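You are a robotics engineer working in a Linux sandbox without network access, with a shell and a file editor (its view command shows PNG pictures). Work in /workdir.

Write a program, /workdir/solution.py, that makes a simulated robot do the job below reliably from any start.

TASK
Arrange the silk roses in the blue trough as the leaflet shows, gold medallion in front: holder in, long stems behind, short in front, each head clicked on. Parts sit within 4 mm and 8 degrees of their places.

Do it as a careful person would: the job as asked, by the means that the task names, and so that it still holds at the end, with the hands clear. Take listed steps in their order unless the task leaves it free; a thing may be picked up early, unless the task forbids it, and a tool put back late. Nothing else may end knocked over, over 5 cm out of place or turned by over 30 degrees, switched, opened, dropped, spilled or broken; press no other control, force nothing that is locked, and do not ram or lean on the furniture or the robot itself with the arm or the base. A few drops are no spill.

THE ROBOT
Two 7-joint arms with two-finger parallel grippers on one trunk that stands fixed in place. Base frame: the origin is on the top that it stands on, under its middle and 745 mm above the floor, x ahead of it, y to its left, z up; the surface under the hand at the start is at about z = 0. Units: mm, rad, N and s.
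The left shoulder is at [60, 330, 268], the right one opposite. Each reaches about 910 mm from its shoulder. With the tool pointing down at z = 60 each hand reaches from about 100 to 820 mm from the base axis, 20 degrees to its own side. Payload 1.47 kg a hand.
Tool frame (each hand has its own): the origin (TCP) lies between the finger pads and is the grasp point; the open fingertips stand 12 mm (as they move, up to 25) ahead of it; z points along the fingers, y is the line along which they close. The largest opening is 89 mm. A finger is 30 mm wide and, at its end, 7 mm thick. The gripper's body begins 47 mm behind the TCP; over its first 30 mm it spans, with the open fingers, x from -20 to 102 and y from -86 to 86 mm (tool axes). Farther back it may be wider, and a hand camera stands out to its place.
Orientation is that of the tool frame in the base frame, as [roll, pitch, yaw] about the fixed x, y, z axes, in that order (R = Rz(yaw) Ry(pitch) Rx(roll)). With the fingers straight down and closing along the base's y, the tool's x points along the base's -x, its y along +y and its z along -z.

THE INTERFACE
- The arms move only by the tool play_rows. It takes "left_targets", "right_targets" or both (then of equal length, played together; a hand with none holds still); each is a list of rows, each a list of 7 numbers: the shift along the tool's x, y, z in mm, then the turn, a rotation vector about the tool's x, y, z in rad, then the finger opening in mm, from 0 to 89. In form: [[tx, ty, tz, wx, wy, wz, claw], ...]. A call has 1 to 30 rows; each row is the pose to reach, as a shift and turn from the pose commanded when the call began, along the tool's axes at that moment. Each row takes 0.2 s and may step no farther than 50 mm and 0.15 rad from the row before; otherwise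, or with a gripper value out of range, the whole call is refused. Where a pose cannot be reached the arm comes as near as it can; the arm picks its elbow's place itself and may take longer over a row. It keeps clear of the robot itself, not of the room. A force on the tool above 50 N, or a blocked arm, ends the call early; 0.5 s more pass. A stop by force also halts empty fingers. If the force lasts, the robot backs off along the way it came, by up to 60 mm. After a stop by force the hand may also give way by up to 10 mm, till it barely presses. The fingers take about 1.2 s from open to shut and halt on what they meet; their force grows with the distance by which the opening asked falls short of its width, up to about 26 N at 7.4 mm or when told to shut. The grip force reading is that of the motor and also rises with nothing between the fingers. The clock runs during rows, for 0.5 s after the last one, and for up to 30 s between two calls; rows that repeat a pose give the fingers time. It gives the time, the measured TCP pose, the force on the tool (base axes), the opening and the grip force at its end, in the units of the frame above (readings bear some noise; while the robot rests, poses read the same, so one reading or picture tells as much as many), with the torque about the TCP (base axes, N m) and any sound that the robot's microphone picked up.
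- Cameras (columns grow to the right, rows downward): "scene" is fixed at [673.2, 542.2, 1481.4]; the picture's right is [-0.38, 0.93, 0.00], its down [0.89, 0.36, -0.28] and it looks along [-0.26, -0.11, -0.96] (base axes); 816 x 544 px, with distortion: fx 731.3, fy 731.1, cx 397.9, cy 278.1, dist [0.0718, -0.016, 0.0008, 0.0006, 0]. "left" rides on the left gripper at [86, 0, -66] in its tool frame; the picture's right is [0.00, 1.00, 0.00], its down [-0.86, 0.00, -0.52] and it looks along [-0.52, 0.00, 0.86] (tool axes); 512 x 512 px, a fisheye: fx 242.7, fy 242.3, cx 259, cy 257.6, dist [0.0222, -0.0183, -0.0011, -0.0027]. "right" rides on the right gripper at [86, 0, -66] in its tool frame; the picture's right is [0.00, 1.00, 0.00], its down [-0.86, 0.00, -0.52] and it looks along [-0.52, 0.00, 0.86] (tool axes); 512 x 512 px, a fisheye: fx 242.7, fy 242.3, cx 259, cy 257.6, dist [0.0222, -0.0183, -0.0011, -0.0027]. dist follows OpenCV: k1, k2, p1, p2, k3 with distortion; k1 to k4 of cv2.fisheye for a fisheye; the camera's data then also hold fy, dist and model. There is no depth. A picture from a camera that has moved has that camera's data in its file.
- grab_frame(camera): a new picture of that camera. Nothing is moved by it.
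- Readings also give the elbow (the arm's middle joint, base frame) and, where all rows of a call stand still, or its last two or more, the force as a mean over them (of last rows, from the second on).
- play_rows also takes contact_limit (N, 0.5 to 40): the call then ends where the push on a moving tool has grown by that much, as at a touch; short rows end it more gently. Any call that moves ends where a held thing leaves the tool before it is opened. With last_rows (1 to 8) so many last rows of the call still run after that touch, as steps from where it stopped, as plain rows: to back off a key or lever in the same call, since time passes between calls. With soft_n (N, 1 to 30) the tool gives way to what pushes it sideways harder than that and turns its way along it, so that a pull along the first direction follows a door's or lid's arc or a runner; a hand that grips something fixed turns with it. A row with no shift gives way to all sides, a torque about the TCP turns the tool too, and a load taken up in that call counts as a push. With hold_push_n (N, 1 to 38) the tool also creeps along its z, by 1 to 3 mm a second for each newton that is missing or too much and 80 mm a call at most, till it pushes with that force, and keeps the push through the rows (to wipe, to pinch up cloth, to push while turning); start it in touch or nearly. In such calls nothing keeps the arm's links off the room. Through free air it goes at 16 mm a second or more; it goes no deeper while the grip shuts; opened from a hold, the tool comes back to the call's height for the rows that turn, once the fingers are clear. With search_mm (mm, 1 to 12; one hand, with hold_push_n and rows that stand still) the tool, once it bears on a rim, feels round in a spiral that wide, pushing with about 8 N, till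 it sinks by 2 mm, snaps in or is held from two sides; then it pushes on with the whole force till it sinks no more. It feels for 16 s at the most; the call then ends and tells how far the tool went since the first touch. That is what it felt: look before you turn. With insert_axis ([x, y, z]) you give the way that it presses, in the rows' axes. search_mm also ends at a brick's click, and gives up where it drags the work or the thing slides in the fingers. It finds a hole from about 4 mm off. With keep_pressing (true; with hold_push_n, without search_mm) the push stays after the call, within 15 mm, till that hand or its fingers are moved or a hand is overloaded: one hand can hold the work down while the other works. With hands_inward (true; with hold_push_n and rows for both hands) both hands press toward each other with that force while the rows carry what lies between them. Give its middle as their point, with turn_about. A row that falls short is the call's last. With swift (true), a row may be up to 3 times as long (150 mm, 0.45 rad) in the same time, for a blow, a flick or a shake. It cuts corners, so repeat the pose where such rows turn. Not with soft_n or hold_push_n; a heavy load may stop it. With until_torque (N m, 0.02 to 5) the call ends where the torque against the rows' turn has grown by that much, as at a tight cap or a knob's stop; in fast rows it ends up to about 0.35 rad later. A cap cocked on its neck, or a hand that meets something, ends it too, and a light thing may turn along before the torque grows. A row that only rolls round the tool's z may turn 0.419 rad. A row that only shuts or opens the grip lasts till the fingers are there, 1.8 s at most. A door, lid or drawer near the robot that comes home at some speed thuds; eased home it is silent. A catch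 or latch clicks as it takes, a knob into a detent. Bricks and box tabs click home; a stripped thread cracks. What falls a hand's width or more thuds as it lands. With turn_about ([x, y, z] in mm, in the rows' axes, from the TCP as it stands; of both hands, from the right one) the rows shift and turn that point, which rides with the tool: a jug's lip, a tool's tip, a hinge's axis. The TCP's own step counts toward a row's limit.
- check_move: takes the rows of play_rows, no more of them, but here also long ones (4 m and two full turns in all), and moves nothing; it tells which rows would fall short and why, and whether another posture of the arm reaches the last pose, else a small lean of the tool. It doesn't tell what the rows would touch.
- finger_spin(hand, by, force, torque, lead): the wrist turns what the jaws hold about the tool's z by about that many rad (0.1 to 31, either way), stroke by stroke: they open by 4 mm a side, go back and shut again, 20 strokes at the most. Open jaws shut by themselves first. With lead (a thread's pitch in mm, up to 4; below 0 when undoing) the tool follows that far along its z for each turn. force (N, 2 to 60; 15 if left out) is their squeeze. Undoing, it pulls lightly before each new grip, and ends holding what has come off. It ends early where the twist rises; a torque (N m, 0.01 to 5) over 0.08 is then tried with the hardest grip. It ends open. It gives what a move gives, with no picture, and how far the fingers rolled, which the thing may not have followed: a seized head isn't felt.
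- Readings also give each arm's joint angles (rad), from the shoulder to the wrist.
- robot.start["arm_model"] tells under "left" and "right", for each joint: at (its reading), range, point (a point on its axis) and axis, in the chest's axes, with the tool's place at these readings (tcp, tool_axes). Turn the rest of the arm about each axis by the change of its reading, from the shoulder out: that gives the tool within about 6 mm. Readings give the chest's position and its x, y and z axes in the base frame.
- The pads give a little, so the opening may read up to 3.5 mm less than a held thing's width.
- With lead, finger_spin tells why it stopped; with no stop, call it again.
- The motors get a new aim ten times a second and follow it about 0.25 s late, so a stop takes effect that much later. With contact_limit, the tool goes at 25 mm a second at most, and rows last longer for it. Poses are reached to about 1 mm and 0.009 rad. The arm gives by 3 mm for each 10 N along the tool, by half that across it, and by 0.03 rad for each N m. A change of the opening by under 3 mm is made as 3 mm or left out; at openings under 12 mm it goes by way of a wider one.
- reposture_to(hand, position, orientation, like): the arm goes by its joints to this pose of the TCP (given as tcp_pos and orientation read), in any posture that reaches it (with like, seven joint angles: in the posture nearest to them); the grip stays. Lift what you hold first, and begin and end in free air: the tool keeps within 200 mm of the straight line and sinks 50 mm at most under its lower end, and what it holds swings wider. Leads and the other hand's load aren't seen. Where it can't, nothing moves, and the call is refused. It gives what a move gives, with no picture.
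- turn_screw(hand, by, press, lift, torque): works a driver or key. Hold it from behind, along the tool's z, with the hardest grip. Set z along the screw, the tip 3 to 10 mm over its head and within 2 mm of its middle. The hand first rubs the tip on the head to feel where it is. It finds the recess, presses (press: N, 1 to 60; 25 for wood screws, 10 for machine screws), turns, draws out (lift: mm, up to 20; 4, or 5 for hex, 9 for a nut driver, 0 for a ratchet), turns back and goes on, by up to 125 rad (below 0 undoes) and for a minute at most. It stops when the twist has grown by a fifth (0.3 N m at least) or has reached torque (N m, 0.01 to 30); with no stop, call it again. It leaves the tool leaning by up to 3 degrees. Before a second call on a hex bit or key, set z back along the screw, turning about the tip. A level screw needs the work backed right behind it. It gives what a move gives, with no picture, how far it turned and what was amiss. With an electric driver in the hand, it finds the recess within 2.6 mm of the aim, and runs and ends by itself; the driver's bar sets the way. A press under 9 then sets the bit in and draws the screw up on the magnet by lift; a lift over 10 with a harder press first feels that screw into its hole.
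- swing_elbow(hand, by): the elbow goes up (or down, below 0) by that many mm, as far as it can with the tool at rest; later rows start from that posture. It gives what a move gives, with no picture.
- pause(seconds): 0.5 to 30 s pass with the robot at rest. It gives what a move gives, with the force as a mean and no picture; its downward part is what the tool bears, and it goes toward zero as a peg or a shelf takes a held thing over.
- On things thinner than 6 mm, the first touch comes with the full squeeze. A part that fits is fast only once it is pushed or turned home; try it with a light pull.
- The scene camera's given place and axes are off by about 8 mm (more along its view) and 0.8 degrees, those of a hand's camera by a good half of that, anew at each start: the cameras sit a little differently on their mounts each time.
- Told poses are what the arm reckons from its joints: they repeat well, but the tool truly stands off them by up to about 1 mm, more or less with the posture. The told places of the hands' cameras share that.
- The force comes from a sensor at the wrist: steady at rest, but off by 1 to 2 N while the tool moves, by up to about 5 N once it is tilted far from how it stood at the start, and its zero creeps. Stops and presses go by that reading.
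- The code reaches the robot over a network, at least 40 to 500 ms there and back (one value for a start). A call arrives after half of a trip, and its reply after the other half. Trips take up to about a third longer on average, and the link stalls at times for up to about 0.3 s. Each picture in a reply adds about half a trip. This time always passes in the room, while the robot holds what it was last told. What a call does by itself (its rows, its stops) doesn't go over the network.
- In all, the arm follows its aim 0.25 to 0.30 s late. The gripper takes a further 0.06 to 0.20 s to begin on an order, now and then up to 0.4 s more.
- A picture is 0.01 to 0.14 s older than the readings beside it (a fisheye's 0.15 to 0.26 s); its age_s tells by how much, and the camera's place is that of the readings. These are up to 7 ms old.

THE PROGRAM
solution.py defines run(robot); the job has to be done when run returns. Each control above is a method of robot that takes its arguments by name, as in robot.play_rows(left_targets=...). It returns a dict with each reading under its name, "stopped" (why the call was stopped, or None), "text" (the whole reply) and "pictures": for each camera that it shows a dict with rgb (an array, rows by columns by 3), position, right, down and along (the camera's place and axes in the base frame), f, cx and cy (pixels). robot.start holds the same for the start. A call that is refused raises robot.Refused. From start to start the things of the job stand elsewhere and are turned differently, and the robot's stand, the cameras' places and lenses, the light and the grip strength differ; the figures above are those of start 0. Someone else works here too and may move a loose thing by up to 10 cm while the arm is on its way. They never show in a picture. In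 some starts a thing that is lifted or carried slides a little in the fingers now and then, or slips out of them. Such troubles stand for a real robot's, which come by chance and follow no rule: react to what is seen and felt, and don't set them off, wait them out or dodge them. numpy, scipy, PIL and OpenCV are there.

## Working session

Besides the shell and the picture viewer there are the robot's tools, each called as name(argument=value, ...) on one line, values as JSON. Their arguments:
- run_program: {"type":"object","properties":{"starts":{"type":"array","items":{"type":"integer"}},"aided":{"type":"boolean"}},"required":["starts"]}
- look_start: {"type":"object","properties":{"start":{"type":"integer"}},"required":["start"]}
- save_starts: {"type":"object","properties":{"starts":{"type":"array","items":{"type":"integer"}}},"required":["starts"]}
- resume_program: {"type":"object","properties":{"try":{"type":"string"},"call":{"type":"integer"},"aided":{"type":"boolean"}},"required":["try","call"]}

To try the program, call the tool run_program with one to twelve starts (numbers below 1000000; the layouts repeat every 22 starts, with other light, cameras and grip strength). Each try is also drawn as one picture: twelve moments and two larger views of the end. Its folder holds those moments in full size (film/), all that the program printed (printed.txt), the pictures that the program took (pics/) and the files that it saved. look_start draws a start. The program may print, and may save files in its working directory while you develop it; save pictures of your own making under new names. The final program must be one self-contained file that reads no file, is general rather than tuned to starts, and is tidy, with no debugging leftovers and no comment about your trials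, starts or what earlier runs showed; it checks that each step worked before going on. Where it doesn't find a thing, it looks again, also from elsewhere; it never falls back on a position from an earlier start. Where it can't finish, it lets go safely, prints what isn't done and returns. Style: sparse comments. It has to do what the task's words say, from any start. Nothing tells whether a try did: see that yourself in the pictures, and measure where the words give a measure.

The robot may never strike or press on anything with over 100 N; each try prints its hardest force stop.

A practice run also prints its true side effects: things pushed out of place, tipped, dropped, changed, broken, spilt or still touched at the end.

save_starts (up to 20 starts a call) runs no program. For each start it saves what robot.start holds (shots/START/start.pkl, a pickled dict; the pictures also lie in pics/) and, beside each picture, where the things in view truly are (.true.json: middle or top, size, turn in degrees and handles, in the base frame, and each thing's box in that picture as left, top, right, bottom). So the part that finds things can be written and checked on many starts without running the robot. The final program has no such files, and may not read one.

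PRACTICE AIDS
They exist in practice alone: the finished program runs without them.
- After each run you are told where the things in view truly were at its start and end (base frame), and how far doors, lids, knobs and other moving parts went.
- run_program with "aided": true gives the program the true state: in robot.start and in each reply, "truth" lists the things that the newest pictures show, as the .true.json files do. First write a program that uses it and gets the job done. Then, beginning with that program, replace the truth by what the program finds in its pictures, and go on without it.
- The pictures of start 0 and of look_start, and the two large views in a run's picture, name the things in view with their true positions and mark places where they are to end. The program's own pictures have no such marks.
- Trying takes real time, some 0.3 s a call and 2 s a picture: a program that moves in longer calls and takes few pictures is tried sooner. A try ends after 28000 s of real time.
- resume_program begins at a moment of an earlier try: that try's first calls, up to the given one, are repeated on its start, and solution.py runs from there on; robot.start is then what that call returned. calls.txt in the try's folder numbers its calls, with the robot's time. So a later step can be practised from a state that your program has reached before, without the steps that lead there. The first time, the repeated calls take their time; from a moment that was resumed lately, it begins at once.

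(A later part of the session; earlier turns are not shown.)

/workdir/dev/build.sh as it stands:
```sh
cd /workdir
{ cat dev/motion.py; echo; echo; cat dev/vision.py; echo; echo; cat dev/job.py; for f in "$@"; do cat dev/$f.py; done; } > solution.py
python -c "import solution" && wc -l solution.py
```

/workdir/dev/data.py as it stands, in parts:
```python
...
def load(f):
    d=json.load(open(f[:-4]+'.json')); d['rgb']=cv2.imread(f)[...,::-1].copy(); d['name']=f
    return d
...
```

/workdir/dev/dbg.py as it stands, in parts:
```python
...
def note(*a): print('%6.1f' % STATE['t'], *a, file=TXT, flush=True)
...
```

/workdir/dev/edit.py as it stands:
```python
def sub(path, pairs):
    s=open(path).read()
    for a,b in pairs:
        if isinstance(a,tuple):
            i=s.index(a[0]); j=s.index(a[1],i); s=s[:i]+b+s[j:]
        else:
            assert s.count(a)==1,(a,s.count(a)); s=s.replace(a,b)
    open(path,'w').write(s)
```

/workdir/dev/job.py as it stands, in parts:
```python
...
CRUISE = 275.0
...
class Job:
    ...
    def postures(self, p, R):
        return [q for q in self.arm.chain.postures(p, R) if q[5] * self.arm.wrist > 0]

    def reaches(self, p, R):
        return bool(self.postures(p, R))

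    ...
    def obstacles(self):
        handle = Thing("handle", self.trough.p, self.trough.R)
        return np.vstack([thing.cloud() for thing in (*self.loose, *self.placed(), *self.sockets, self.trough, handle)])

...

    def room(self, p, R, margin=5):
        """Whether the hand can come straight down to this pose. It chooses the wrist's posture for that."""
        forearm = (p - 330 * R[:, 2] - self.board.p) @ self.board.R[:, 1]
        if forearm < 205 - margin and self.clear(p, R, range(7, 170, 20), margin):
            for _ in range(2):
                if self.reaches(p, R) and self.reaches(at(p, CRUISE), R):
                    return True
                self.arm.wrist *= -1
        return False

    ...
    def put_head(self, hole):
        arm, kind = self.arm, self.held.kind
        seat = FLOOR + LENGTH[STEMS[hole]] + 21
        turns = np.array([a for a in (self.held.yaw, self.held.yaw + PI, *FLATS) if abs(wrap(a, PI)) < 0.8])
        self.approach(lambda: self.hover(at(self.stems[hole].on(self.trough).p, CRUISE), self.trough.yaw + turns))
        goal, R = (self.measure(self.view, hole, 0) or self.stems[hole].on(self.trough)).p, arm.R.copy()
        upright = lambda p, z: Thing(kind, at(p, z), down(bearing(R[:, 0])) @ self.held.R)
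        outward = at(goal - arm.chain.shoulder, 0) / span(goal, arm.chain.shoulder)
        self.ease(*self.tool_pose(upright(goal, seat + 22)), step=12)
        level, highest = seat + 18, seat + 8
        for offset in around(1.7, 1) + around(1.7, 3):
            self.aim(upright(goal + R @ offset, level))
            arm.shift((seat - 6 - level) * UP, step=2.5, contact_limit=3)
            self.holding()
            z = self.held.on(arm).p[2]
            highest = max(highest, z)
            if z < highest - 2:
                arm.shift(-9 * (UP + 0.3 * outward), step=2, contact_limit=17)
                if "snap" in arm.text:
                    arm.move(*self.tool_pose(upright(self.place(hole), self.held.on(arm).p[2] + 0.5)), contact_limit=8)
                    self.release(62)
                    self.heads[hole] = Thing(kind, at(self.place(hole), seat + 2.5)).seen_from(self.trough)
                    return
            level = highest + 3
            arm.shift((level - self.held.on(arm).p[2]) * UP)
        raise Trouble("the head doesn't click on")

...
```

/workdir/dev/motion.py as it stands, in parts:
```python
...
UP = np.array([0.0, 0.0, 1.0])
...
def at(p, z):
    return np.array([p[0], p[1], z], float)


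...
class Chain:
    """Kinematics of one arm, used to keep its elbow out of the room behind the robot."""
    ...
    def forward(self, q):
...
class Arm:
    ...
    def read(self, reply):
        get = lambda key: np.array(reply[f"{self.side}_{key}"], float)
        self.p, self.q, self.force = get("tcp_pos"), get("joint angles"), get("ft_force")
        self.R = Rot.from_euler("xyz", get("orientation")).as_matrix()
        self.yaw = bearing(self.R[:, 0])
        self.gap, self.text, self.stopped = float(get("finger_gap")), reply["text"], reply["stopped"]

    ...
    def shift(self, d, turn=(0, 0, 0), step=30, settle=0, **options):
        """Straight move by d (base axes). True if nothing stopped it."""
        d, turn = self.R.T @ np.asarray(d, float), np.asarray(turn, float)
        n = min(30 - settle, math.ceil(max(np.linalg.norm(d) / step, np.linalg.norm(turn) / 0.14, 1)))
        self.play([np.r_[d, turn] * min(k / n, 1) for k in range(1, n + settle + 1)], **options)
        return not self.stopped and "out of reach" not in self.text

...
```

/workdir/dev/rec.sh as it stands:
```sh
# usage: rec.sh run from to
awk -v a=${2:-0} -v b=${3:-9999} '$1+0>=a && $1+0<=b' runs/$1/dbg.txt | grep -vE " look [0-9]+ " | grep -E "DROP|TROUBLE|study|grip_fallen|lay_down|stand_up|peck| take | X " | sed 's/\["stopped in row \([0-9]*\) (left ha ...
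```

```bash
cd /workdir; grep -h "snap" runs/082*/dbg.txt runs/070*/dbg.txt | sed -E "s/.*\] \[([^]]*)\] \['heard: snap'(, .stopped in (row [0-9]+))?.*/\3/" | sort | uniq -c; echo 084; grep -h "snap" runs/084*/dbg.txt | sed -E "s/.*\] \[([^]]*)\] \['heard: snap'(, .stopped in (row [0-9]+))?.*/\3/" | sort | uniq -c; python - <<'E'
import glob,re
for f in sorted(glob.glob('/workdir/runs/082*/dbg.txt')+glob.glob('/workdir/runs/070*/dbg.txt')):
    out=[];n=None
    for l in open(f):
        w=l.split()
        if w[1:3] and w[1]=='take' and w[2] in('pink','red','white','yellow'): n=[];gap=w[-1]
        elif n is not None and '  X ' in l: n.append(re.search(r'\[([^]]*)\]',l).group(1).split()[2]+('s' if 'snap' in l else ''))
        elif w[1]=='put_head': out.append(gap+':'+','.join(n)); n=None
    print(f.split('/')[-2],' | '.join(out))
E
sed -n '/^LENGTH\|^FLOOR\|^BOARD\|^TOP\|^SIDE/p' dev/vision.py; grep -n "FLOOR" dev/vision.py | head -3; awk '$1>=985 && $1<=1030' runs/084_start1053/dbg.txt | cut -c1-120 | sed 's/\["stopped in row/[row/; s/(left hand).*//' | head -14;  awk '$1>=1130 && $1<=1175' runs/084_start1035/dbg.txt | cut -c1-120 | sed 's/\["stopped in row/[row/; s/(left hand).*//' | head -14
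```

```text
     14 
     46 row 5
084
      2 
     22 row 5
070_start660 47.3:172.2,166.4,164.8s | 47.6:173.2,166.7,165.4s | 47.3:173.1,166.2,165.s | 47.3:207.7,201.3,199.4s | 47.3:207.7,200.9,199.7s | 47.3:200.9,199.8s
070_start669 47.3:167.,165.5s | 47.3:165.4,164.3s | 47.3:165.9,164.6s | 46.8:201.6,200.2s | 47.3:202.2,200.6s | 46.8:201.5,199.3s
070_start671 46.8:167.1,165.5s | 47.1:172.9,166.5,165.s | 46.8:166.5,164.8s | 47.1:207.2,201.2,199.6s | 46.8:208.1,201.3,199.5s | 46.8:208.4,202.1,200.5s
070_start680 47.1:172.2,165.8,164.3s | 47.1:164.7,163.4s | 47.1:165.9,164.2s | 47.1:199.9,198.6s | 47.1:195.9,194.s | 47.1:201.4,200.2s
082_start1003 47.1:165.6,164.3s | 47.1:167.1,165.8s | 47.1:166.6,164.9s | 47.1:201.2,199.9s | 47.1:201.4,199.9s | 47.1:201.1,199.9s
082_start1006 47.2:166.6,165.s | 47.2:167.4,165.5s | 47.2:165.9,164.6s | 47.2:201.9,200.s | 47.2:201.1,199.7s | 47.2:208.5,208.7,201.9,200.5s
082_start1140 46.8:166.7,165.6s | 47.3:166.3,165.s | 47.3:173.8,167.1,165.8s | 47.3:201.4,199.9s | 47.3:200.9,199.2s | 47.3:201.4,199.9s
082_start120 47.1:172.8,166.4,165.s | 46.8:172.6,166.6,164.6s | 47.1:166.5,165.4s | 46.8:207.8,201.6,199.2s | 46.8:207.1,206.7,207.2,207.1,207.1,207.1,207.,206.9,207.1,207.2,207.,200.8,198.7s | 46.8:208.6,202.4,200.3s
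082_start19 46.8:166.,164.2s | 46.8:166.4,164.9s | 46.8:166.5,165.5s | 47.1:201.4,200.2s | 46.8:201.5,200.4s | 46.8:201.2,200.s
082_start674 47.5:166.2,164.6s | 47.1:173.,167.5,165.7s | 47.1:162.,159.3s | 47.1:207.8,201.4,200.1s | 47.5:201.4,200.s | 47.1:200.8,199.5s
BOARD, SOCKET, FLOOR, TOP = 9.0, 22.0, 44.0, 80.0
LENGTH = {"long": 128.0, "short": 93.0}
SIDE = 0.89, 33.6
35:BOARD, SOCKET, FLOOR, TOP = 9.0, 22.0, 44.0, 80.0
 985.1 take white [0.17 0.   4.8 ] gap 46.8
 989.2 lift [ 0.3  0.1 -0.7]
 991.3 look 111 track<approach [319.6 125.4 274.8] 2.2 46.8
 991.3   fit refit_trough trough [350.25 191.05   0.  ] d [-0.39  0.46  0.  ] dyaw -0.4 share 0.98 err [ 1.25  0.05 -0. 
 998.3 aim [318.88 127.76 211.2 ]
1000.6   X [319.5 126.2 201.2] [0.4 0.3 0.8] [row 8 
1005.2 aim [320.11 125.77 203.5 ]
1006.9   X [320.9 124.7 201.2] [0.  0.3 1. ] [row 6 
1012.5 aim [318.8  128.47 203.6 ]
1013.6   X [319.1 128.2 207.6] [0.1 0.4 0.5] [row 3 
1017.5 aim [321.1  126.17 206.2 ]
1018.9   X [321.4 125.9 207.5] [0.5 0.5 0.9] [row 4 
1022.8 aim [318.61 125.37 205.6 ]
1024.7   X [319.2 125.1 201.1] [0.1 0.2 0.9] [row 7 
1130.2 take pink [ 0.56 -0.    5.1 ] gap 47.2
1134.7 lift [-0.6 -0.2  0.7]
1136.1 look 111 track<approach [329.7 203.6 275.1] 1.74 47.2
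1136.1   fit refit_trough trough [304.31 271.52   0.  ] d [-0.68 -0.78  0.  ] dyaw 0.1 share 0.98 err [-0.69 -0.48 -0.  
1144.5 aim [329.08 204.34 176.9 ]
1147.1   X [329.7 203.8 166.4] [-0.5 -0.2  1.6] [row 9 
1153.7 aim [330.4  202.54 169.8 ]
1155.6   X [331.  202.  166.8] [-0.5 -0.3  1.7] [row 6 
1162.2 aim [329.4  205.88 169.3 ]
1164.0   X [330.2 205.  166.3] [-0.8 -0.8  2.7] [row 6 
1170.8 aim [331.22 204.83 169.5 ]
1172.3   X [331.8 204.3 171.7] [-0.4 -0.3  0.8] [row 4 
```

```bash
cd /workdir; cat > dev/k7.py <<'E'
import pickle,numpy as np,sys
exec(open('/workdir/dev/motion.py').read())
np.set_printoptions(precision=2,suppress=True,linewidth=200)
ch=Chain(pickle.load(open('/workdir/shots/18/start.pkl','rb')),'left')
for q in ([-0.12,0.5,-0.01,2.29,2.24,-1.06,-0.33],[-0.23,0.76,-0.01,2.01,2.44,-1.14,-0.31]):
    p,R,pts,ax=ch.forward(np.array(q)); print(p.round(),'z',R[:,2],'x',R[:,0]); print(pts[2:].round().tolist(),'ax4',ax[3],'ax6',ax[5])
    print('in tool axes',((pts[3:]-p)@R).round().tolist())
E
python dev/k7.py; ls runs/084_start1052/film
```

```text
[281. 559. 101.] z [-0.42  0.64 -0.64] x [-0.38  0.51  0.77]
[[199.0, 347.0, 525.0], [245.0, 353.0, 500.0], [434.0, 379.0, 205.0], [434.0, 379.0, 205.0], [345.0, 464.0, 197.0]] ax4 [-0.13  0.99  0.  ] ax6 [-0.65 -0.71 -0.27]
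in tool axes [[213.0, -137.0, -372.0], [-72.0, 25.0, -247.0], [-72.0, 25.0, -247.0], [0.0, -0.0, -150.0]]
[280. 555.  52.] z [-0.62  0.46 -0.64] x [-0.52  0.37  0.77]
[[256.0, 376.0, 480.0], [293.0, 385.0, 444.0], [484.0, 433.0, 153.0], [484.0, 433.0, 153.0], [373.0, 486.0, 147.0]] ax4 [-0.23  0.97  0.01] ax6 [-0.41 -0.88 -0.24]
in tool axes [[232.0, -127.0, -336.0], [-72.0, 23.0, -247.0], [-72.0, 23.0, -247.0], [0.0, -0.0, -150.0]]
00_0s.png
01_58s.png
02_139s.png
03_221s.png
04_343s.png
05_529s.png
06_815s.png
07_1004s.png
08_1238s.png
09_1522s.png
10_2084s.png
11_2413s.png
```

```bash
cd /workdir/dev; PYTHONPATH=. python - <<'E'
from edit import sub
sub('job.py', [
('''    def room(self, p, R, margin=5):
''','''    def forearm_clear(self, p, R):
        lines = [np.linspace(*self.arm.chain.forward(q)[2][3:5], 8) for q in self.postures(p, R)]
        return np.linalg.norm(self.obstacles()[:, None] - np.vstack(lines), axis=2).min() > 110

    def room(self, p, R, margin=5):
'''),
('''        forearm = (p - 330 * R[:, 2] - self.board.p) @ self.board.R[:, 1]
        if forearm < 205 - margin''','''        behind = (p - 330 * R[:, 2] - self.board.p) @ self.board.R[:, 1]
        if behind < 205 - margin'''),
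('if self.reaches(p, R) and self.reaches(at(p, CRUISE), R):', 'if self.reaches(p, R) and self.reaches(at(p, CRUISE), R) and self.forearm_clear(p, R):'),
('arm.shift(-9 * (UP + 0.3 * outward), step=2, contact_limit=17)', 'arm.shift(-14 * (UP + 0.3 * outward), step=1.5, contact_limit=19)'),
])
E
cat > press.py <<'E'

_shift = Arm.shift
def shift_(s, d, *a, **k):
    p0 = s.p.copy(); r = _shift(s, d, *a, **k)
    if k.get('contact_limit') == 19: note('PRESS', s.p - p0, s.force, 'snap' in s.text, (s.stopped or '')[:18], s.q)
    return r
Arm.shift = shift_
_fc = Job.forearm_clear
def fc(s, p, R):
    r = _fc(s, p, R)
    if not r: STATE['fc'] = STATE.get('fc', 0) + 1; (STATE['fc'] % 10 == 1) and note('FOREARM', STATE['fc'], p, R[:, 2])
    return r
Job.forearm_clear = fc
E
cd ..; sh dev/build.sh dbg qlog press hdrop
```

```text
1575 solution.py
```

run_program(starts=[1052,1053,1035], aided=true)

```text
start 1052: the program ran to its end; ended at 1373 s after 724 calls; force stops 0; side effects: none; picture: runs/085_start1052/film.png
truly, at the start (base frame, mm): blue flower trough middle [351.0, 300.0, 47.0], turned 90.0 degrees; green stem holder middle [496.0, 300.0, 43.0], turned 90.0 degrees; long rose stem middle [327.0, -30.0, 73.0], turned -180.0 degrees; long rose stem middle [327.0, 45.0, 73.0], turned -180.0 degrees; long rose stem middle [327.0, 120.0, 73.0], turned -180.0 degrees; short rose stem middle [440.0, -48.0, 56.0], turned -15.0 degrees; short rose stem middle [457.0, 45.0, 56.0], turned -180.0 degrees; short rose stem middle [457.0, 120.0, 56.0], turned -180.0 degrees; white silk rose middle [456.0, 557.0, 42.0], turned 90.0 degrees; red silk rose middle [336.0, 475.0, 42.0], turned 90.0 degrees; white silk rose middle [336.0, 639.0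, 42.0], turned 90.0 degrees; pink silk rose middle [456.0, 475.0, 42.0], turned 90.0 degrees; yellow silk rose middle [456.0, 639.0, 42.0], turned 90.0 degrees; pink silk rose middle [336.0, 557.0, 42.0], turned 90.0 degrees; brown work board middle [396.0, 300.0, 16.0], turned 90.0 degrees; rose leaflet middle [16.0, 625.0, 133.0], turned 89.0 degrees
truly, at the end (base frame, mm): blue flower trough middle [351.0, 300.0, 47.0], turned 90.0 degrees; green stem holder middle [350.0, 299.0, 70.0], turned 90.0 degrees; long rose stem middle [321.0, 233.0, 108.0], turned 90.0 degrees; long rose stem middle [322.0, 366.0, 108.0], turned 90.0 degrees; long rose stem middle [322.0, 299.0, 108.0], turned 90.0 degrees; short rose stem middle [378.0, 234.0, 91.0], turned 91.0 degrees; short rose stem middle [377.0, 366.0, 91.0], turned 89.0 degrees; short rose stem middle [377.0, 300.0, 91.0], turned 90.0 degrees; white silk rose middle [321.0, 233.0, 185.0], turned -2.0 degrees; red silk rose middle [322.0, 299.0, 185.0], turned 89.0 degrees; white silk rose middle [322.0, 365.0, 185.0], turned 89.0 degrees; pink silk rose middle [378.0, 234.0, 150.0], turned 85.0 degrees; yellow silk rose middle [377.0, 300.0, 150.0], turned 89.0 degrees; pink silk rose middle [377.0, 366.0, 150.0], turned 87.0 degrees; brown work board middle [396.0, 300.0, 16.0], turned 90.0 degrees
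pink head: it slipped out of the fingers (pink)
pink head: it slipped out of the fingers (pink)
white head: it slipped out of the fingers (white)

start 1053: the program ran to its end; ended at 1793 s after 896 calls; force stops 0; side effects: none; picture: runs/085_start1053/film.png
truly, at the start (base frame, mm): blue flower trough middle [349.0, 191.0, 47.0], turned 87.0 degrees; green stem holder middle [494.0, 183.0, 43.0], turned 87.0 degrees; long rose stem middle [307.0, -137.0, 73.0], turned 177.0 degrees; long rose stem middle [311.0, -63.0, 73.0], turned 177.0 degrees; long rose stem middle [315.0, 12.0, 73.0], turned 177.0 degrees; short rose stem middle [437.0, -144.0, 56.0], turned 177.0 degrees; short rose stem middle [441.0, -69.0, 56.0], turned 177.0 degrees; short rose stem middle [445.0, 6.0, 56.0], turned 177.0 degrees; white silk rose middle [467.0, 442.0, 42.0], turned 87.0 degrees; red silk rose middle [343.0, 366.0, 42.0], turned 87.0 degrees; white silk rose middle [352.0, 530.0, 42.0], turned 87.0 degrees; pink silk rose middle [463.0, 360.0, 42.0], turned 87.0 degrees; yellow silk rose middle [472.0, 524.0, 42.0], turned 87.0 degrees; pink silk rose middle [348.0, 448.0, 42.0], turned 87.0 degrees; brown work board middle [394.0, 188.0, 16.0], turned 87.0 degrees
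truly, at the end (base frame, mm): blue flower trough middle [349.0, 191.0, 47.0], turned 87.0 degrees; green stem holder middle [350.0, 193.0, 70.0], turned 87.0 degrees; long rose stem middle [319.0, 128.0, 108.0], turned 88.0 degrees; long rose stem middle [325.0, 259.0, 108.0], turned 88.0 degrees; long rose stem middle [322.0, 194.0, 108.0], turned 88.0 degrees; short rose stem middle [374.0, 126.0, 91.0], turned 87.0 degrees; short rose stem middle [380.0, 257.0, 91.0], turned 87.0 degrees; short rose stem middle [378.0, 191.0, 91.0], turned 88.0 degrees; white silk rose middle [319.0, 128.0, 185.0], turned 103.0 degrees; red silk rose middle [322.0, 194.0, 185.0], turned -169.0 degrees; white silk rose middle [325.0, 259.0, 185.0], turned 108.0 degrees; pink silk rose middle [374.0, 126.0, 150.0], turned 87.0 degrees; yellow silk rose middle [378.0, 191.0, 150.0], turned 88.0 degrees; pink silk rose middle [380.0, 257.0, 150.0], turned 87.0 degrees; brown work board middle [394.0, 188.0, 16.0], turned 87.0 degrees
white head: it slipped out of the fingers (white)
red head: it slipped out of the fingers (red)
white head: it slipped out of the fingers (white)

start 1035: the program ran to its end; ended at 3013 s after 1436 calls; force stops 0; side effects: none; picture: runs/085_start1035/film.png
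truly, at the start (base frame, mm): blue flower trough middle [305.0, 272.0, 47.0], turned 88.0 degrees; green stem holder middle [434.0, 298.0, 43.0], turned -93.0 degrees; long rose stem middle [267.0, -57.0, 73.0], turned 178.0 degrees; long rose stem middle [270.0, 18.0, 73.0], turned 178.0 degrees; long rose stem middle [273.0, 93.0, 73.0], turned 178.0 degrees; short rose stem middle [397.0, -62.0, 56.0], turned 178.0 degrees; short rose stem middle [400.0, 13.0, 56.0], turned 178.0 degrees; short rose stem middle [403.0, 88.0, 56.0], turned 178.0 degrees; white silk rose middle [421.0, 524.0, 42.0], turned 88.0 degrees; red silk rose middle [298.0, 447.0, 42.0], turned 88.0 degrees; white silk rose middle [305.0, 611.0, 42.0], turned 88.0 degrees; pink silk rose middle [418.0, 442.0, 42.0], turned 88.0 degrees; yellow silk rose middle [424.0, 606.0, 42.0], turned 88.0 degrees; pink silk rose middle [301.0, 529.0, 42.0], turned 88.0 degrees; brown work board middle [350.0, 270.0, 16.0], turned 88.0 degrees
truly, at the end (base frame, mm): blue flower trough middle [305.0, 272.0, 47.0], turned 88.0 degrees; green stem holder middle [307.0, 273.0, 70.0], turned -92.0 degrees; long rose stem middle [277.0, 207.0, 108.0], turned 98.0 degrees; long rose stem middle [282.0, 340.0, 108.0], turned 88.0 degrees; long rose stem middle [280.0, 273.0, 108.0], turned 88.0 degrees; short rose stem middle [332.0, 206.0, 91.0], turned 88.0 degrees; short rose stem middle [338.0, 337.0, 91.0], turned 128.0 degrees; short rose stem middle [336.0, 272.0, 91.0], turned 88.0 degrees; white silk rose middle [416.0, 313.0, 32.0], turned -34.0 degrees; red silk rose middle [280.0, 273.0, 185.0], turned 85.0 degrees; white silk rose middle [277.0, 207.0, 185.0], turned 85.0 degrees; pink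 silk rose middle [332.0, 206.0, 150.0], turned -34.0 degrees; yellow silk rose middle [336.0, 272.0, 150.0], turned -8.0 degrees; pink silk rose middle [338.0, 337.0, 150.0], turned 85.0 degrees; brown work board middle [350.0, 270.0, 16.0], turned 88.0 degrees
holder: it slipped out of the fingers (holder)
pink head: it slipped out of the fingers (pink)
yellow head: it slipped out of the fingers (yellow)
yellow head: the hand touched something
white head: the head doesn't click on
white head: the grip missed (white)
white head: none is seen
white head: none is seen
white head: none is seen
white head: the grip missed (white)
white head: none is seen
white head: none is seen
white head: the head has moved
white head: none is seen
not done: white head in place 5
```

```bash
cd /workdir; python dev/k4.py 085 | grep "^085" | cut -c1-200; grep -h PRESS runs/085*/dbg.txt | cut -c1-100 | awk '{print}' | head -34; echo; grep -E "TROUBLE|DROP|take (pink|red|white|yellow)|put_head $|lay_down|fit_head|TRUE|HEADS" runs/085_start1035/dbg.txt | awk '/DROP yellow/{f=1} f' | cut -c1-200 | head -60
```

```text
085_start1035 T 3012.0 n 410 refused 0 base 1.1 q1 -1.9..2.6 q2min -0.72 elbow x -102 lean []
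085_start1052 T 1372.9 n 216 refused 1 base 0.9 q1 -1.9..2.3 q2min -0.62 elbow x -108 lean []
085_start1053 T 1792.5 n 276 refused 2 base 0.9 q1 -2.0..2.6 q2min -0.64 elbow x -106 lean []
 880.9 PRESS [-0.4  0.  -1.5] [-0.5 -0.7  2.9] True stopped in row 10  [ 0.36 -0.54  0.07  2.73  0.0
1483.1 PRESS [-0.3  0.  -1.2] [-1.3 -0.5  2.8] True stopped in row 8 ( [ 1.15 -0.1  -0.89  2.31  3.0
1592.5 PRESS [-0.5  0.1 -1.5] [-0.8  0.   3.5] True stopped in row 9 ( [ 0.91 -0.11 -0.87  2.31  3.0
1703.8 PRESS [-0.2  0.7 -0.1] [-0.5  0.1  3.6] False stopped in row 8 ( [ 1.25 -0.27 -0.6   2.37  2.
1725.6 PRESS [-0.3  0.7 -0.6] [-0.5  0.3  3.9] False stopped in row 8 ( [ 1.24 -0.27 -0.59  2.37  2.
1735.5 PRESS [-0.8  0.7 -0.3] [-0.6 -0.4  4.3] False stopped in row 9 ( [ 1.23 -0.27 -0.59  2.37  2.
1745.4 PRESS [-1.4  0.7 -1.1] [-1.3 -0.3  4.4] False stopped in row 9 ( [ 1.22 -0.28 -0.56  2.39  2.
1755.0 PRESS [-0.8  0.2 -0.9] [-0.9 -0.1  4.3] False stopped in row 8 ( [ 1.22 -0.26 -0.58  2.37  2.
1764.8 PRESS [-0.8  0.  -1. ] [-0.9 -0.2  4.4] False stopped in row 9 ( [ 1.21 -0.25 -0.57  2.37  2.
1774.6 PRESS [-0.7 -0.1 -0.8] [-1.  -0.1  4.4] False stopped in row 9 ( [ 1.2  -0.26 -0.56  2.37  2.
1784.3 PRESS [ 0.2  0.1 -0.6] [-0.7 -0.5  4.3] False stopped in row 8 ( [ 1.2  -0.24 -0.57  2.36  2.
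1794.2 PRESS [-1.2  0.2 -1. ] [-0.8 -0.4  3.9] False stopped in row 9 ( [ 1.19 -0.27 -0.54  2.38  2.
1804.0 PRESS [-2.7  1.  -7.3] [-0.6 -0.2 17. ] False  [ 1.18 -0.27 -0.55  2.38  2.97 -0.98 -0.65]
1812.7 PRESS [-1.1  0.1 -1.1] [-1.4 -0.2  4.9] False stopped in row 9 ( [ 1.18 -0.26 -0.54  2.38  2.
1820.0 PRESS [-0.5  0.1 -0.3] [-0.5  0.1  4.2] False stopped in row 8 ( [ 1.17 -0.24 -0.55  2.36  2.
1829.7 PRESS [-0.5  0.2 -0.4] [-0.7  0.1  4.3] False stopped in row 8 ( [ 1.17 -0.23 -0.54  2.36  3.
1854.5 PRESS [-1.   0.8 -0.8] [-1.  -0.1  4.7] False stopped in row 9 ( [ 1.15 -0.26 -0.52  2.38  2.
1864.3 PRESS [-0.4  0.3 -0.3] [-0.9  0.3  4.6] False stopped in row 9 ( [ 1.15 -0.24 -0.52  2.36  3.
1880.1 PRESS [-0.5 -0.2 -0.9] [-1.3 -0.5  4.2] False stopped in row 9 ( [ 1.14 -0.23 -0.52  2.36  3.
1887.5 PRESS [-1.8  0.  -0.6] [-0.9 -0.6  4.6] False stopped in row 9 ( [ 1.13 -0.25 -0.51  2.37  3.
1903.2 PRESS [-0.4  0.4 -0.3] [-0.9 -0.1  4.3] False stopped in row 8 ( [ 1.12 -0.27 -0.49  2.37  2.
1910.8 PRESS [-1.1  0.3 -1. ] [-0.8 -0.3  3.7] False stopped in row 9 ( [ 1.12 -0.23 -0.5   2.35  3.
1918.6 PRESS [-0.9  0.4 -1.9] [-0.8 -0.9  3.4] False stopped in row 10  [ 1.12 -0.23 -0.49  2.37  3.
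1941.3 PRESS [-0.1 -0.4 -2.1] [ 0.3 -1.   4.1] False stopped in row 10  [ 1.11 -0.21 -0.5   2.35  3.
1951.1 PRESS [-0.9 -0.2 -1.5] [-0.7 -1.5  4.2] False stopped in row 9 ( [ 1.1  -0.23 -0.47  2.37  3.
1960.0 PRESS [-0.6  0.6  0. ] [-1.  -0.2  5. ] False stopped in row 9 ( [ 1.09 -0.26 -0.48  2.34  3.
1973.3 PRESS [-0.8  0.3 -0.4] [-0.9 -0.3  4.1] False stopped in row 8 ( [ 1.08 -0.23 -0.48  2.35  3.
1982.8 PRESS [-0.7 -0.4 -0.2] [-0.5 -0.3  4.5] False stopped in row 9 ( [ 1.08 -0.23 -0.48  2.35  3.
1992.2 PRESS [-1.6 -0.4 -0.3] [-0.4  0.1  4.2] False stopped in row 8 ( [ 1.08 -0.25 -0.45  2.37  3.
2001.5 PRESS [-0.2  0.  -0.2] [-1.1  0.   4.2] False stopped in row 8 ( [ 1.07 -0.26 -0.46  2.37  3.
2011.4 PRESS [-0.1  0.1 -2.2] [-0.8 -1.3  3.8] False stopped in row 10  [ 1.07 -0.22 -0.46  2.36  3.
2021.1 PRESS [-1.6  0.1 -1.2] [-0.4 -0.4  6.3] False stopped in row 10  [ 1.06 -0.26 -0.46  2.37  3.
2030.7 PRESS [-0.6  0.3 -1.3] [-0.3 -0.3  1. ] False stopped in row 8 ( [ 1.05 -0.23 -0.46  2.35  3.
2039.5 PRESS [-3.2  1.4 -8.3] [-1.1 -1.5 13.3] False  [ 1.06 -0.24 -0.43  2.39  3.02 -0.98 -0.69]

 950.1 DROP yellow f 0.22 [397.5 530.2 274. ]
 953.9 TROUBLE it slipped out of the fingers (yellow)
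 994.1 HEADS [('pink', [302.0, 528.0]), ('red', [300.0, 450.0]), ('white', [430.0, 530.0]), ('white', [307.0, 615.0]), ('yellow', [349.0, 508.0])]
 994.1 TRUE [('whi', (423.0, 529.0, 43.0), 16), ('yel', (348.0, 513.0, 30.0), 180)]
1039.5 fit_head yellow [347.09 512.78  19.5 ] from [349.45 508.07  52.  ] share 0.77 bearing 65 err [-0.91 -0.22  0.  ] yaw -43.6 tilt 180.0/180
1071.9 TROUBLE the hand touched something
1104.3 HEADS [('pink', [302.0, 528.0]), ('red', [298.0, 448.0]), ('white', [428.0, 530.0]), ('white', [309.0, 613.0]), ('yellow', [349.0, 508.0])]
1104.3 TRUE [('yel', (348.0, 513.0, 30.0), 180)]
1140.5 fit_head yellow [347.19 512.57  19.5 ] from [349.45 508.07  52.  ] share 0.77 bearing 103 err [-0.81 -0.43  0.  ] yaw -5.6 tilt 180.0/180
1177.0 take yellow [-6.25 -0.   20.22] gap 48.4
1199.0 lay_down yellow [472.94 262.15  33.6 ] 88
1238.7 fit_head yellow [471.69 281.81  19.5 ] from [472.94 262.15  33.6 ] share 0.80 bearing 84 err [-0.31 -0.19  0.  ] yaw 44.3 tilt 180.0/180
1262.0 take yellow [-16.66  -0.    20.97] gap 46.8
1294.2 lay_down yellow [471.56 217.17  33.6 ] 88
1333.8 fit_head yellow [471.02 214.43  33.57] from [471.56 217.17  33.6 ] share 0.92 bearing 91 err [ 0.13 -1.    0.35] yaw 16.5 tilt 83.3/85
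1356.9 take yellow [-0.14  0.   12.37] gap 47.2
1386.8 lay_down yellow [474.33 307.13  33.6 ] 88
1426.3 fit_head yellow [471.33 308.34  40.  ] from [474.33 307.13  33.6 ] share 0.95 bearing 0 err [-0.67  0.34 -0.5 ] yaw -49.5 tilt 0.0/0
1447.9 take yellow [-0.73 -0.    4.7 ] gap 48.4
1485.8 put_head 
1534.2 fit_head pink [300.6  529.46  52.  ] from [302.03 527.54  52.  ] share 0.97 bearing 0 err [-0.4   0.46 -0.5 ] yaw 4.6 tilt 0.0/0
1556.9 take pink [-0.14 -0.    5.3 ] gap 46.8
1595.1 put_head 
1643.1 fit_head white [424.15 530.78  52.  ] from [428.16 529.66  52.  ] share 0.95 bearing 0 err [ 1.15  1.78 -0.5 ] yaw 22.3 tilt 0.0/15
1665.4 take white [0.68 0.   4.79] gap 47.2
2056.3 TROUBLE the head doesn't click on
2131.2 HEADS [('red', [300.0, 446.0]), ('white', [307.0, 611.0]), ('white', [418.0, 590.0])]
2131.2 TRUE [('whi', (413.0, 583.0, 34.0), 149)]
2175.2 fit_head white [416.82 587.44  28.69] from [418.01 590.    52.  ] share 0.84 bearing 67 err [ 1.92 -0.01  4.01] yaw -10.4 tilt 152.6/149
2209.5 take white [-0.94  0.   12.37] gap 48.4
2239.4 lay_down white [472.94 262.15  33.6 ] 88
2279.4 fit_head white [471.65 261.78  33.6 ] from [472.94 262.15  33.6 ] share 0.96 bearing 90 err [ 0.59  0.63 -0.01] yaw 28.5 tilt 51.0/52
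2302.6 take white [-0.19  0.   11.87] gap 47.6
2334.4 lay_down white [450.72 352.88  33.6 ] -47
2373.5 fit_head white [449.97 356.23  43.31] from [450.72 352.88  33.6 ] share 0.95 bearing -132 err [0.82 3.29 3.18] yaw -53.6 tilt 15.3/0
2398.6 TROUBLE the grip missed (white)
2430.6 HEADS [('red', [296.0, 446.0]), ('white', [305.0, 611.0])]
2430.6 TRUE [('whi', (416.0, 313.0, 32.0), 85)]
2468.3 fit_head white [304.85 611.72  52.  ] from [304.62 611.5   52.  ] share 0.96 bearing 0 err [-0.15  0.72 -0.5 ] yaw -58.1 tilt 0.0/0
2490.5 take white [0.01 0.   5.2 ] gap 46.8
2515.0 put_head 
2550.8 fit_head red [297.07 447.5   52.  ] from [295.51 445.7   52.  ] share 0.92 bearing 0 err [-0.93  0.5  -0.5 ] yaw -5.7 tilt 0.0/0
2573.1 take red [-0.17  0.    5.  ] gap 46.8
2591.1 put_head 
2627.4 HEADS []
2627.4 TRUE [('whi', (416.0, 313.0, 32.0), 85)]
2627.4 TROUBLE none is seen
2657.5 HEADS []
2657.5 TRUE [('whi', (416.0, 313.0, 32.0), 85)]
2657.5 TROUBLE none is seen
2688.4 HEADS []
2688.4 TRUE [('whi', (416.0, 313.0, 32.0), 85)]
2688.4 TROUBLE none is seen
2726.2 HEADS [('white', [486.0, -118.0])]
2726.2 TRUE [('whi', (416.0, 313.0, 32.0), 85)]
2770.4 fit_head white [ 504.08 -131.92   80.8 ] from [ 486.23 -118.44   52.  ] share 0.99 bearing 38 err [ 167.69 -336.01  -79.55] yaw 22.6 tilt 9.7/2
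2791.5 TROUBLE the grip missed (white)
2822.6 HEADS []
2822.6 TRUE [('whi', (416.0, 313.0, 32.0), 85)]
2822.6 TROUBLE none is seen
```

View /workdir/runs/085_start1035/film.png

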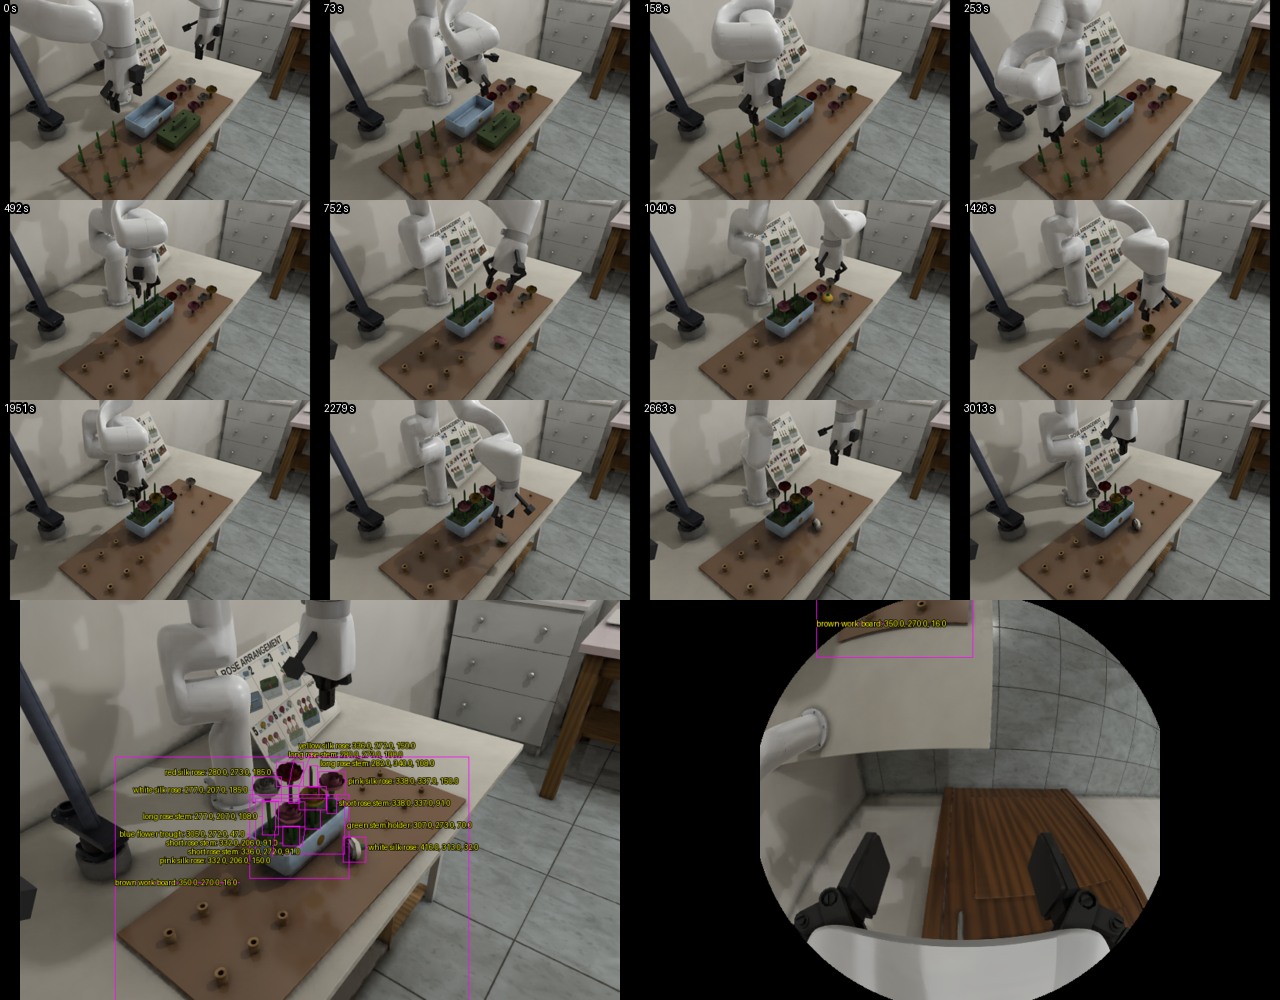

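```bash
cd /workdir; grep -n "^def \|^class " dev/vision.py | tr '\n' ' '; echo; sed -n '/^def find_heads/,/^def find_fallen/p;/^def fit_head/,/^$/p' dev/vision.py | head -90; echo; for k in "head: it slipped" "stem: it slipped" "holder: it slipped"; do n=0; for f in $(grep -l "$k" runs/*/printed.txt); do d=$(dirname $f); grep -q "DROP" $d/solution.py || n=$((n+1)); done; echo "$k: $n"; done; n=0; for d in runs/0[2-8]*; do grep -q "DROP" $d/solution.py || { grep -q put_head $d/solution.py && n=$((n+1)); }; done; echo total $n
```

```text
1:def spin(a): 5:def tipped(yaw, lean): 9:def ramp(v, lo, hi): 13:def box(xs, ys, zs): 17:def ring(radius, z, n=12): 21:def rounded(length, width, radius, z): 26:def stem_parts(length): 73:class Thing: 104:def without(views, things): 109:class View: 184:class Patch: 217:def fit(views, cover, thing, doubt, axes=np.eye(3), pivot=None, blurs=(3, 1)): 253:def match_holes(view, z, stretch): 270:def calibrate(sights): 284:class Grid: 293:def agreed(views, cover, points): 301:def within(trough, points, rim): 305:def find_outline(views, grid, kind, size): 318:def best_fit(views, cover, guesses, doubt): 323:def nearest(views, p, count): 327:def find_standing(views, grid, trough): 342:def find_fallen(views, grid, trough, known, kinds, hints=()): 364:def lying(middle, axis, kinds): 371:def shade(view, head): 378:def find_heads(views, grid, trough, colour, fallen=False): 393:def fit_head(views, head): 
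def find_heads(views, grid, trough, colour, fallen=False):
    """Places where a disc of this colour stands out from its surroundings, the clearest first."""
    points = grid.points + (25 if fallen else 48) * UP
    cover = agreed(views, OUTSIDE[colour] if fallen else colour, points).reshape(grid.shape)
    radius = grid.step * np.hypot(*np.mgrid[-20:21, -20:21])
    disc, around = radius < 20, (radius > 30) & (radius < 38)
    score = cv2.filter2D(cover, -1, disc / disc.sum() - around / around.sum()).ravel()
    score[within(trough, points, 15)] = 0
    heads = []
    while score.max() > 0.4:
        heads.append(Thing(colour, at(points[score.argmax()], 52), grid.R))
        score[np.linalg.norm(points - heads[-1].p, axis=1) < 40] = 0
    return [head for head in heads if shade(*nearest(views, head.p, 1), head) == colour]


def fit_head(views, head):
def fit_head(views, head):
    """How a head rests; the usual ways are favoured. Its green stub tells which end is up."""
    """How a head rests; the usual ways are favoured. Its green stub tells which end is up."""
    def merit(seen):
    def merit(seen):
        stub = seen.point(box((-3, 3), (-3, 3), (-22, -28)))
        stub = seen.point(box((-3, 3), (-3, 3), (-22, -28)))
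        return seen.gain * (1 + np.mean([np.nan_to_num(view.sample(COVER["stem"](view), stub)) for view in views]))
        return seen.gain * (1 + np.mean([np.nan_to_num(view.sample(COVER["stem"](view), stub)) for view in views]))


    cover = OUTSIDE[head.kind]
    guesses = [Thing(head.kind, at(head.p, z), tipped(head.yaw + k * PI / 3, lean))
               for lean, z in RESTS for k in range(6 if 0 < lean < PI else 1)]
    usual = [fit(views, cover, guess, (8, 8, 0, 0, 0, 0.5), blurs=(5, 2)) for guess in guesses]
    free = max((fit(views, cover, guess, (8, 8, 8, 0.5, 0.5, 0.5), blurs=(4, 2)) for guess in usual), key=merit)
    usual = max(usual, key=merit)
    return free if merit(free) > (1.12 if usual.lean == 0 else 1.03) * merit(usual) else usual

head: it slipped: 1
stem: it slipped: 4
holder: it slipped: 1
total 133grep: runs/038_start20/solution.py: No such file or directory
grep: runs/038_start20/solution.py: No such file or directory
```

```bash
cd /workdir; cat dev/build.sh; sh dev/build.sh; wc solution.py; awk 'length>120' solution.py | wc -l; python -m pyflakes solution.py 2>&1 | head
```

```text
cd /workdir
{ cat dev/motion.py; echo; echo; cat dev/vision.py; echo; echo; cat dev/job.py; for f in "$@"; do cat dev/$f.py; done; } > solution.py
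python -c "import solution" && wc -l solution.py
1447 solution.py
 1447  8428 70553 solution.py
0
python3.13: No module named pyflakes
```

```bash
cd /workdir; cat dev/motion.py
```

```text
"""Arrange the silk roses in the blue trough with the left arm and its camera. Units: mm, rad, N."""
import copy
import itertools
import math

import cv2
import numpy as np
from scipy.optimize import least_squares
from scipy.spatial.transform import Rotation as Rot

PI = math.pi
UP = np.array([0.0, 0.0, 1.0])


def wrap(a, period=2 * PI):
    return (a + period / 2) % period - period / 2


def way(a):
    return np.array([math.cos(a), math.sin(a), 0.0])


def at(p, z):
    return np.array([p[0], p[1], z], float)


def span(a, b):
    return math.hypot(a[0] - b[0], a[1] - b[1])


def down(yaw):
    """Tool axes with the fingers straight down and the camera's side toward yaw."""
    return np.column_stack([way(yaw), way(yaw - PI / 2), -UP])


def turning(a, b):
    """The shortest turn from direction a to direction b."""
    axis = np.cross(a, b)
    return Rot.from_rotvec(axis / max(np.linalg.norm(axis), 1e-9) * math.atan2(np.linalg.norm(axis), a @ b)).as_matrix()


def bearing(d):
    return math.atan2(d[1], d[0])


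class Trouble(Exception):
    pass


class Chain:
    """Kinematics of one arm, used to keep its elbow out of the room behind the robot."""

    def __init__(self, start, side):
        model, chest = start["arm_model"][side], np.array(start["chest position"])
        self.zero, self.limits = np.array(model["at"]), np.array(model["range"])
        self.points, self.tcp = np.array(model["point"]) + chest, np.array(model["tcp"]) + chest
        self.axes = np.array([a / np.linalg.norm(a) for a in np.array(model["axis"])])
        self.tool = np.array(model["tool_axes"]).T
        self.shoulder, self.ahead = self.points[0], way(0)

    def forward(self, q):
        R, t, points, axes = np.eye(3), np.zeros(3), [], []
        turns = Rot.from_rotvec(self.axes * (q - self.zero)[:, None]).as_matrix()
        for p, a, turn in zip(self.points, self.axes, turns):
            points.append(R @ p + t)
            axes.append(R @ a)
            t, R = t + R @ (p - turn @ p), R @ turn
        return R @ self.tcp + t, R @ self.tool, np.array(points), np.array(axes)

    def solve(self, p, R, q):
        """Joint angles near q for a pose; None if there are none. The wrist rolls only for a tilted tool."""
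        for _ in range(40):
            here, turned, points, axes = self.forward(q)
            error = np.r_[p - here, 300 * Rot.from_matrix(R @ turned.T).as_rotvec()]
            if np.linalg.norm(error) < 0.5:
                q = np.r_[q[:6], wrap(q[6])]
                room = np.minimum(q - self.limits[:, 0], self.limits[:, 1] - q)
                return q if room.min() > 0.05 and room[6] > 0.15 and q[3] > 0.6 else None
            J = np.vstack([np.cross(axes, here - points).T, 300 * axes.T])
            J[:, 4 if R[2, 2] < -0.98 else 2] = 0
            step = J.T @ np.linalg.solve(J @ J.T + 25 * np.eye(6), error)
            q = q + step / max(1.0, np.abs(step).max() / 0.3)
        return None

    def postures(self, p, R):
        """Postures for a pose that keep the camera off the robot's columns and the elbow forward."""
        if min(span(p + 90 * R[:, 0], column) for column in ((0, 0), self.shoulder)) < 110:
            return []
        outward = bearing(p - self.shoulder)
        roll = bearing(R[:, 0]) - outward
        found = []
        for q5, q6, q7 in ((2.95, -1.2, roll - PI), (0.0, 1.2, roll)):
            for lean in (-0.35, 0.35):
                q = self.solve(p, R, np.array([-outward, lean, 0.0, 2.1, q5, q6, q7]))
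                if q is not None and abs(q[2]) < 1.9:
                    found.append(q)
        return [q for q in found if ((self.forward(q)[2][2:4] - self.shoulder) @ self.ahead).min() > -175]

    def direct(self, q0, q1, floor, tilt):
        """Whether the joints' straight way keeps the tool up and near its line, so that the arm makes no detour."""
        path = np.array([(p, R[:, 2]) for p, R, _, _ in map(self.forward, np.linspace(q0, q1, 11))])
        astray = np.linalg.norm(path - np.linspace(path[0], path[-1], 11), axis=2)
        return path[:, 0, 2].min() > floor - 12 and (astray < (120, tilt)).all()


class Arm:
    def __init__(self, robot, side):
        self.robot, self.side = robot, side
        self.chain = Chain(robot.start, side)
        self.read(robot.start)
        self.claw, self.wrist = 89.0, np.sign(self.q[5])

    def read(self, reply):
        get = lambda key: np.array(reply[f"{self.side}_{key}"], float)
        self.p, self.q, self.force = get("tcp_pos"), get("joint angles"), get("ft_force")
        self.R = Rot.from_euler("xyz", get("orientation")).as_matrix()
        self.yaw = bearing(self.R[:, 0])
        self.gap, self.text, self.stopped = float(get("finger_gap")), reply["text"], reply["stopped"]

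    def play(self, rows, **options):
        rows = [[float(v) for v in row] + [float(self.claw)] for row in rows]
        self.read(self.robot.play_rows(**{f"{self.side}_targets": rows}, **options))

    def shift(self, d, turn=(0, 0, 0), step=30, settle=0, **options):
        """Straight move by d (base axes). True if nothing stopped it."""
        d, turn = self.R.T @ np.asarray(d, float), np.asarray(turn, float)
        n = min(30 - settle, math.ceil(max(np.linalg.norm(d) / step, np.linalg.norm(turn) / 0.14, 1)))
        self.play([np.r_[d, turn] * min(k / n, 1) for k in range(1, n + settle + 1)], **options)
        return not self.stopped and "out of reach" not in self.text

    def move(self, p, R=None, **options):
        R = down(self.yaw) if R is None else R
        return self.shift(p - self.p, Rot.from_matrix(self.R.T @ R).as_rotvec(), **options)

    def can_move(self, p):
        """Whether a straight move to p stays in reach and off the robot itself."""
        row = [float(v) for v in (*self.R.T @ (p - self.p), 0, 0, 0, self.claw)]
        return "fall short" not in self.robot.check_move(**{f"{self.side}_targets": [row]})["text"]

    def grip(self, claw):
        self.claw = claw
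        self.play([np.zeros(6)] * 2)

    def swing(self, q, floor, splits=3):
        """Go by the joints to posture q, in shorter hops where one would dip or stray, or is refused."""
        p, R = self.chain.forward(q)[:2]
        if not splits or self.chain.direct(self.q, q, floor, 1 if self.claw else 0.1):
            try:
                self.read(self.robot.reposture_to(
                    hand=self.side, position=p.tolist(), like=q.tolist(),
                    orientation=Rot.from_matrix(R).as_euler("xyz").tolist()))
                return not self.stopped and np.linalg.norm(self.p - p) < 15
            except self.robot.Refused:
                if not splits:
                    return False
        half = (self.q + q) / 2
        p, R = self.chain.forward(half)[:2]
        raised = self.chain.solve(at(p, max(p[2], floor)), R, half)
        return self.swing(half if raised is None else raised, floor, splits - 1) and self.swing(q, floor, splits - 1)

    def travel(self, p, R):
        """Go through free air to a pose, in a posture that keeps the elbow clear."""
        floor = min(self.p[2], p[2])
        cost = lambda q: (q[5] * self.wrist < 0, np.abs(q - self.q)[:4].max())
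        for q in sorted(self.chain.postures(p, R), key=cost):
            if (q[5] * self.q[5] > 0 or self.turn_wrist()) and self.swing(q, floor):
                return True
            if self.stopped:
                break
        return False

    def turn_wrist(self):
        """Turn the wrist over, in the free air ahead. Turned over, it lets the elbow stay farther forward."""
        chain = self.chain
        options = chain.postures(chain.shoulder + 350 * chain.ahead + 60 * UP, down(bearing(chain.ahead) + PI / 2))
        for sign in (np.sign(self.q[5]), -np.sign(self.q[5])):
            q = min((q for q in options if q[5] * sign > 0), key=lambda q: np.abs(q - self.q)[:4].max())
            if not self.swing(q, min(self.p[2], 280)):
                return False
        return True
```

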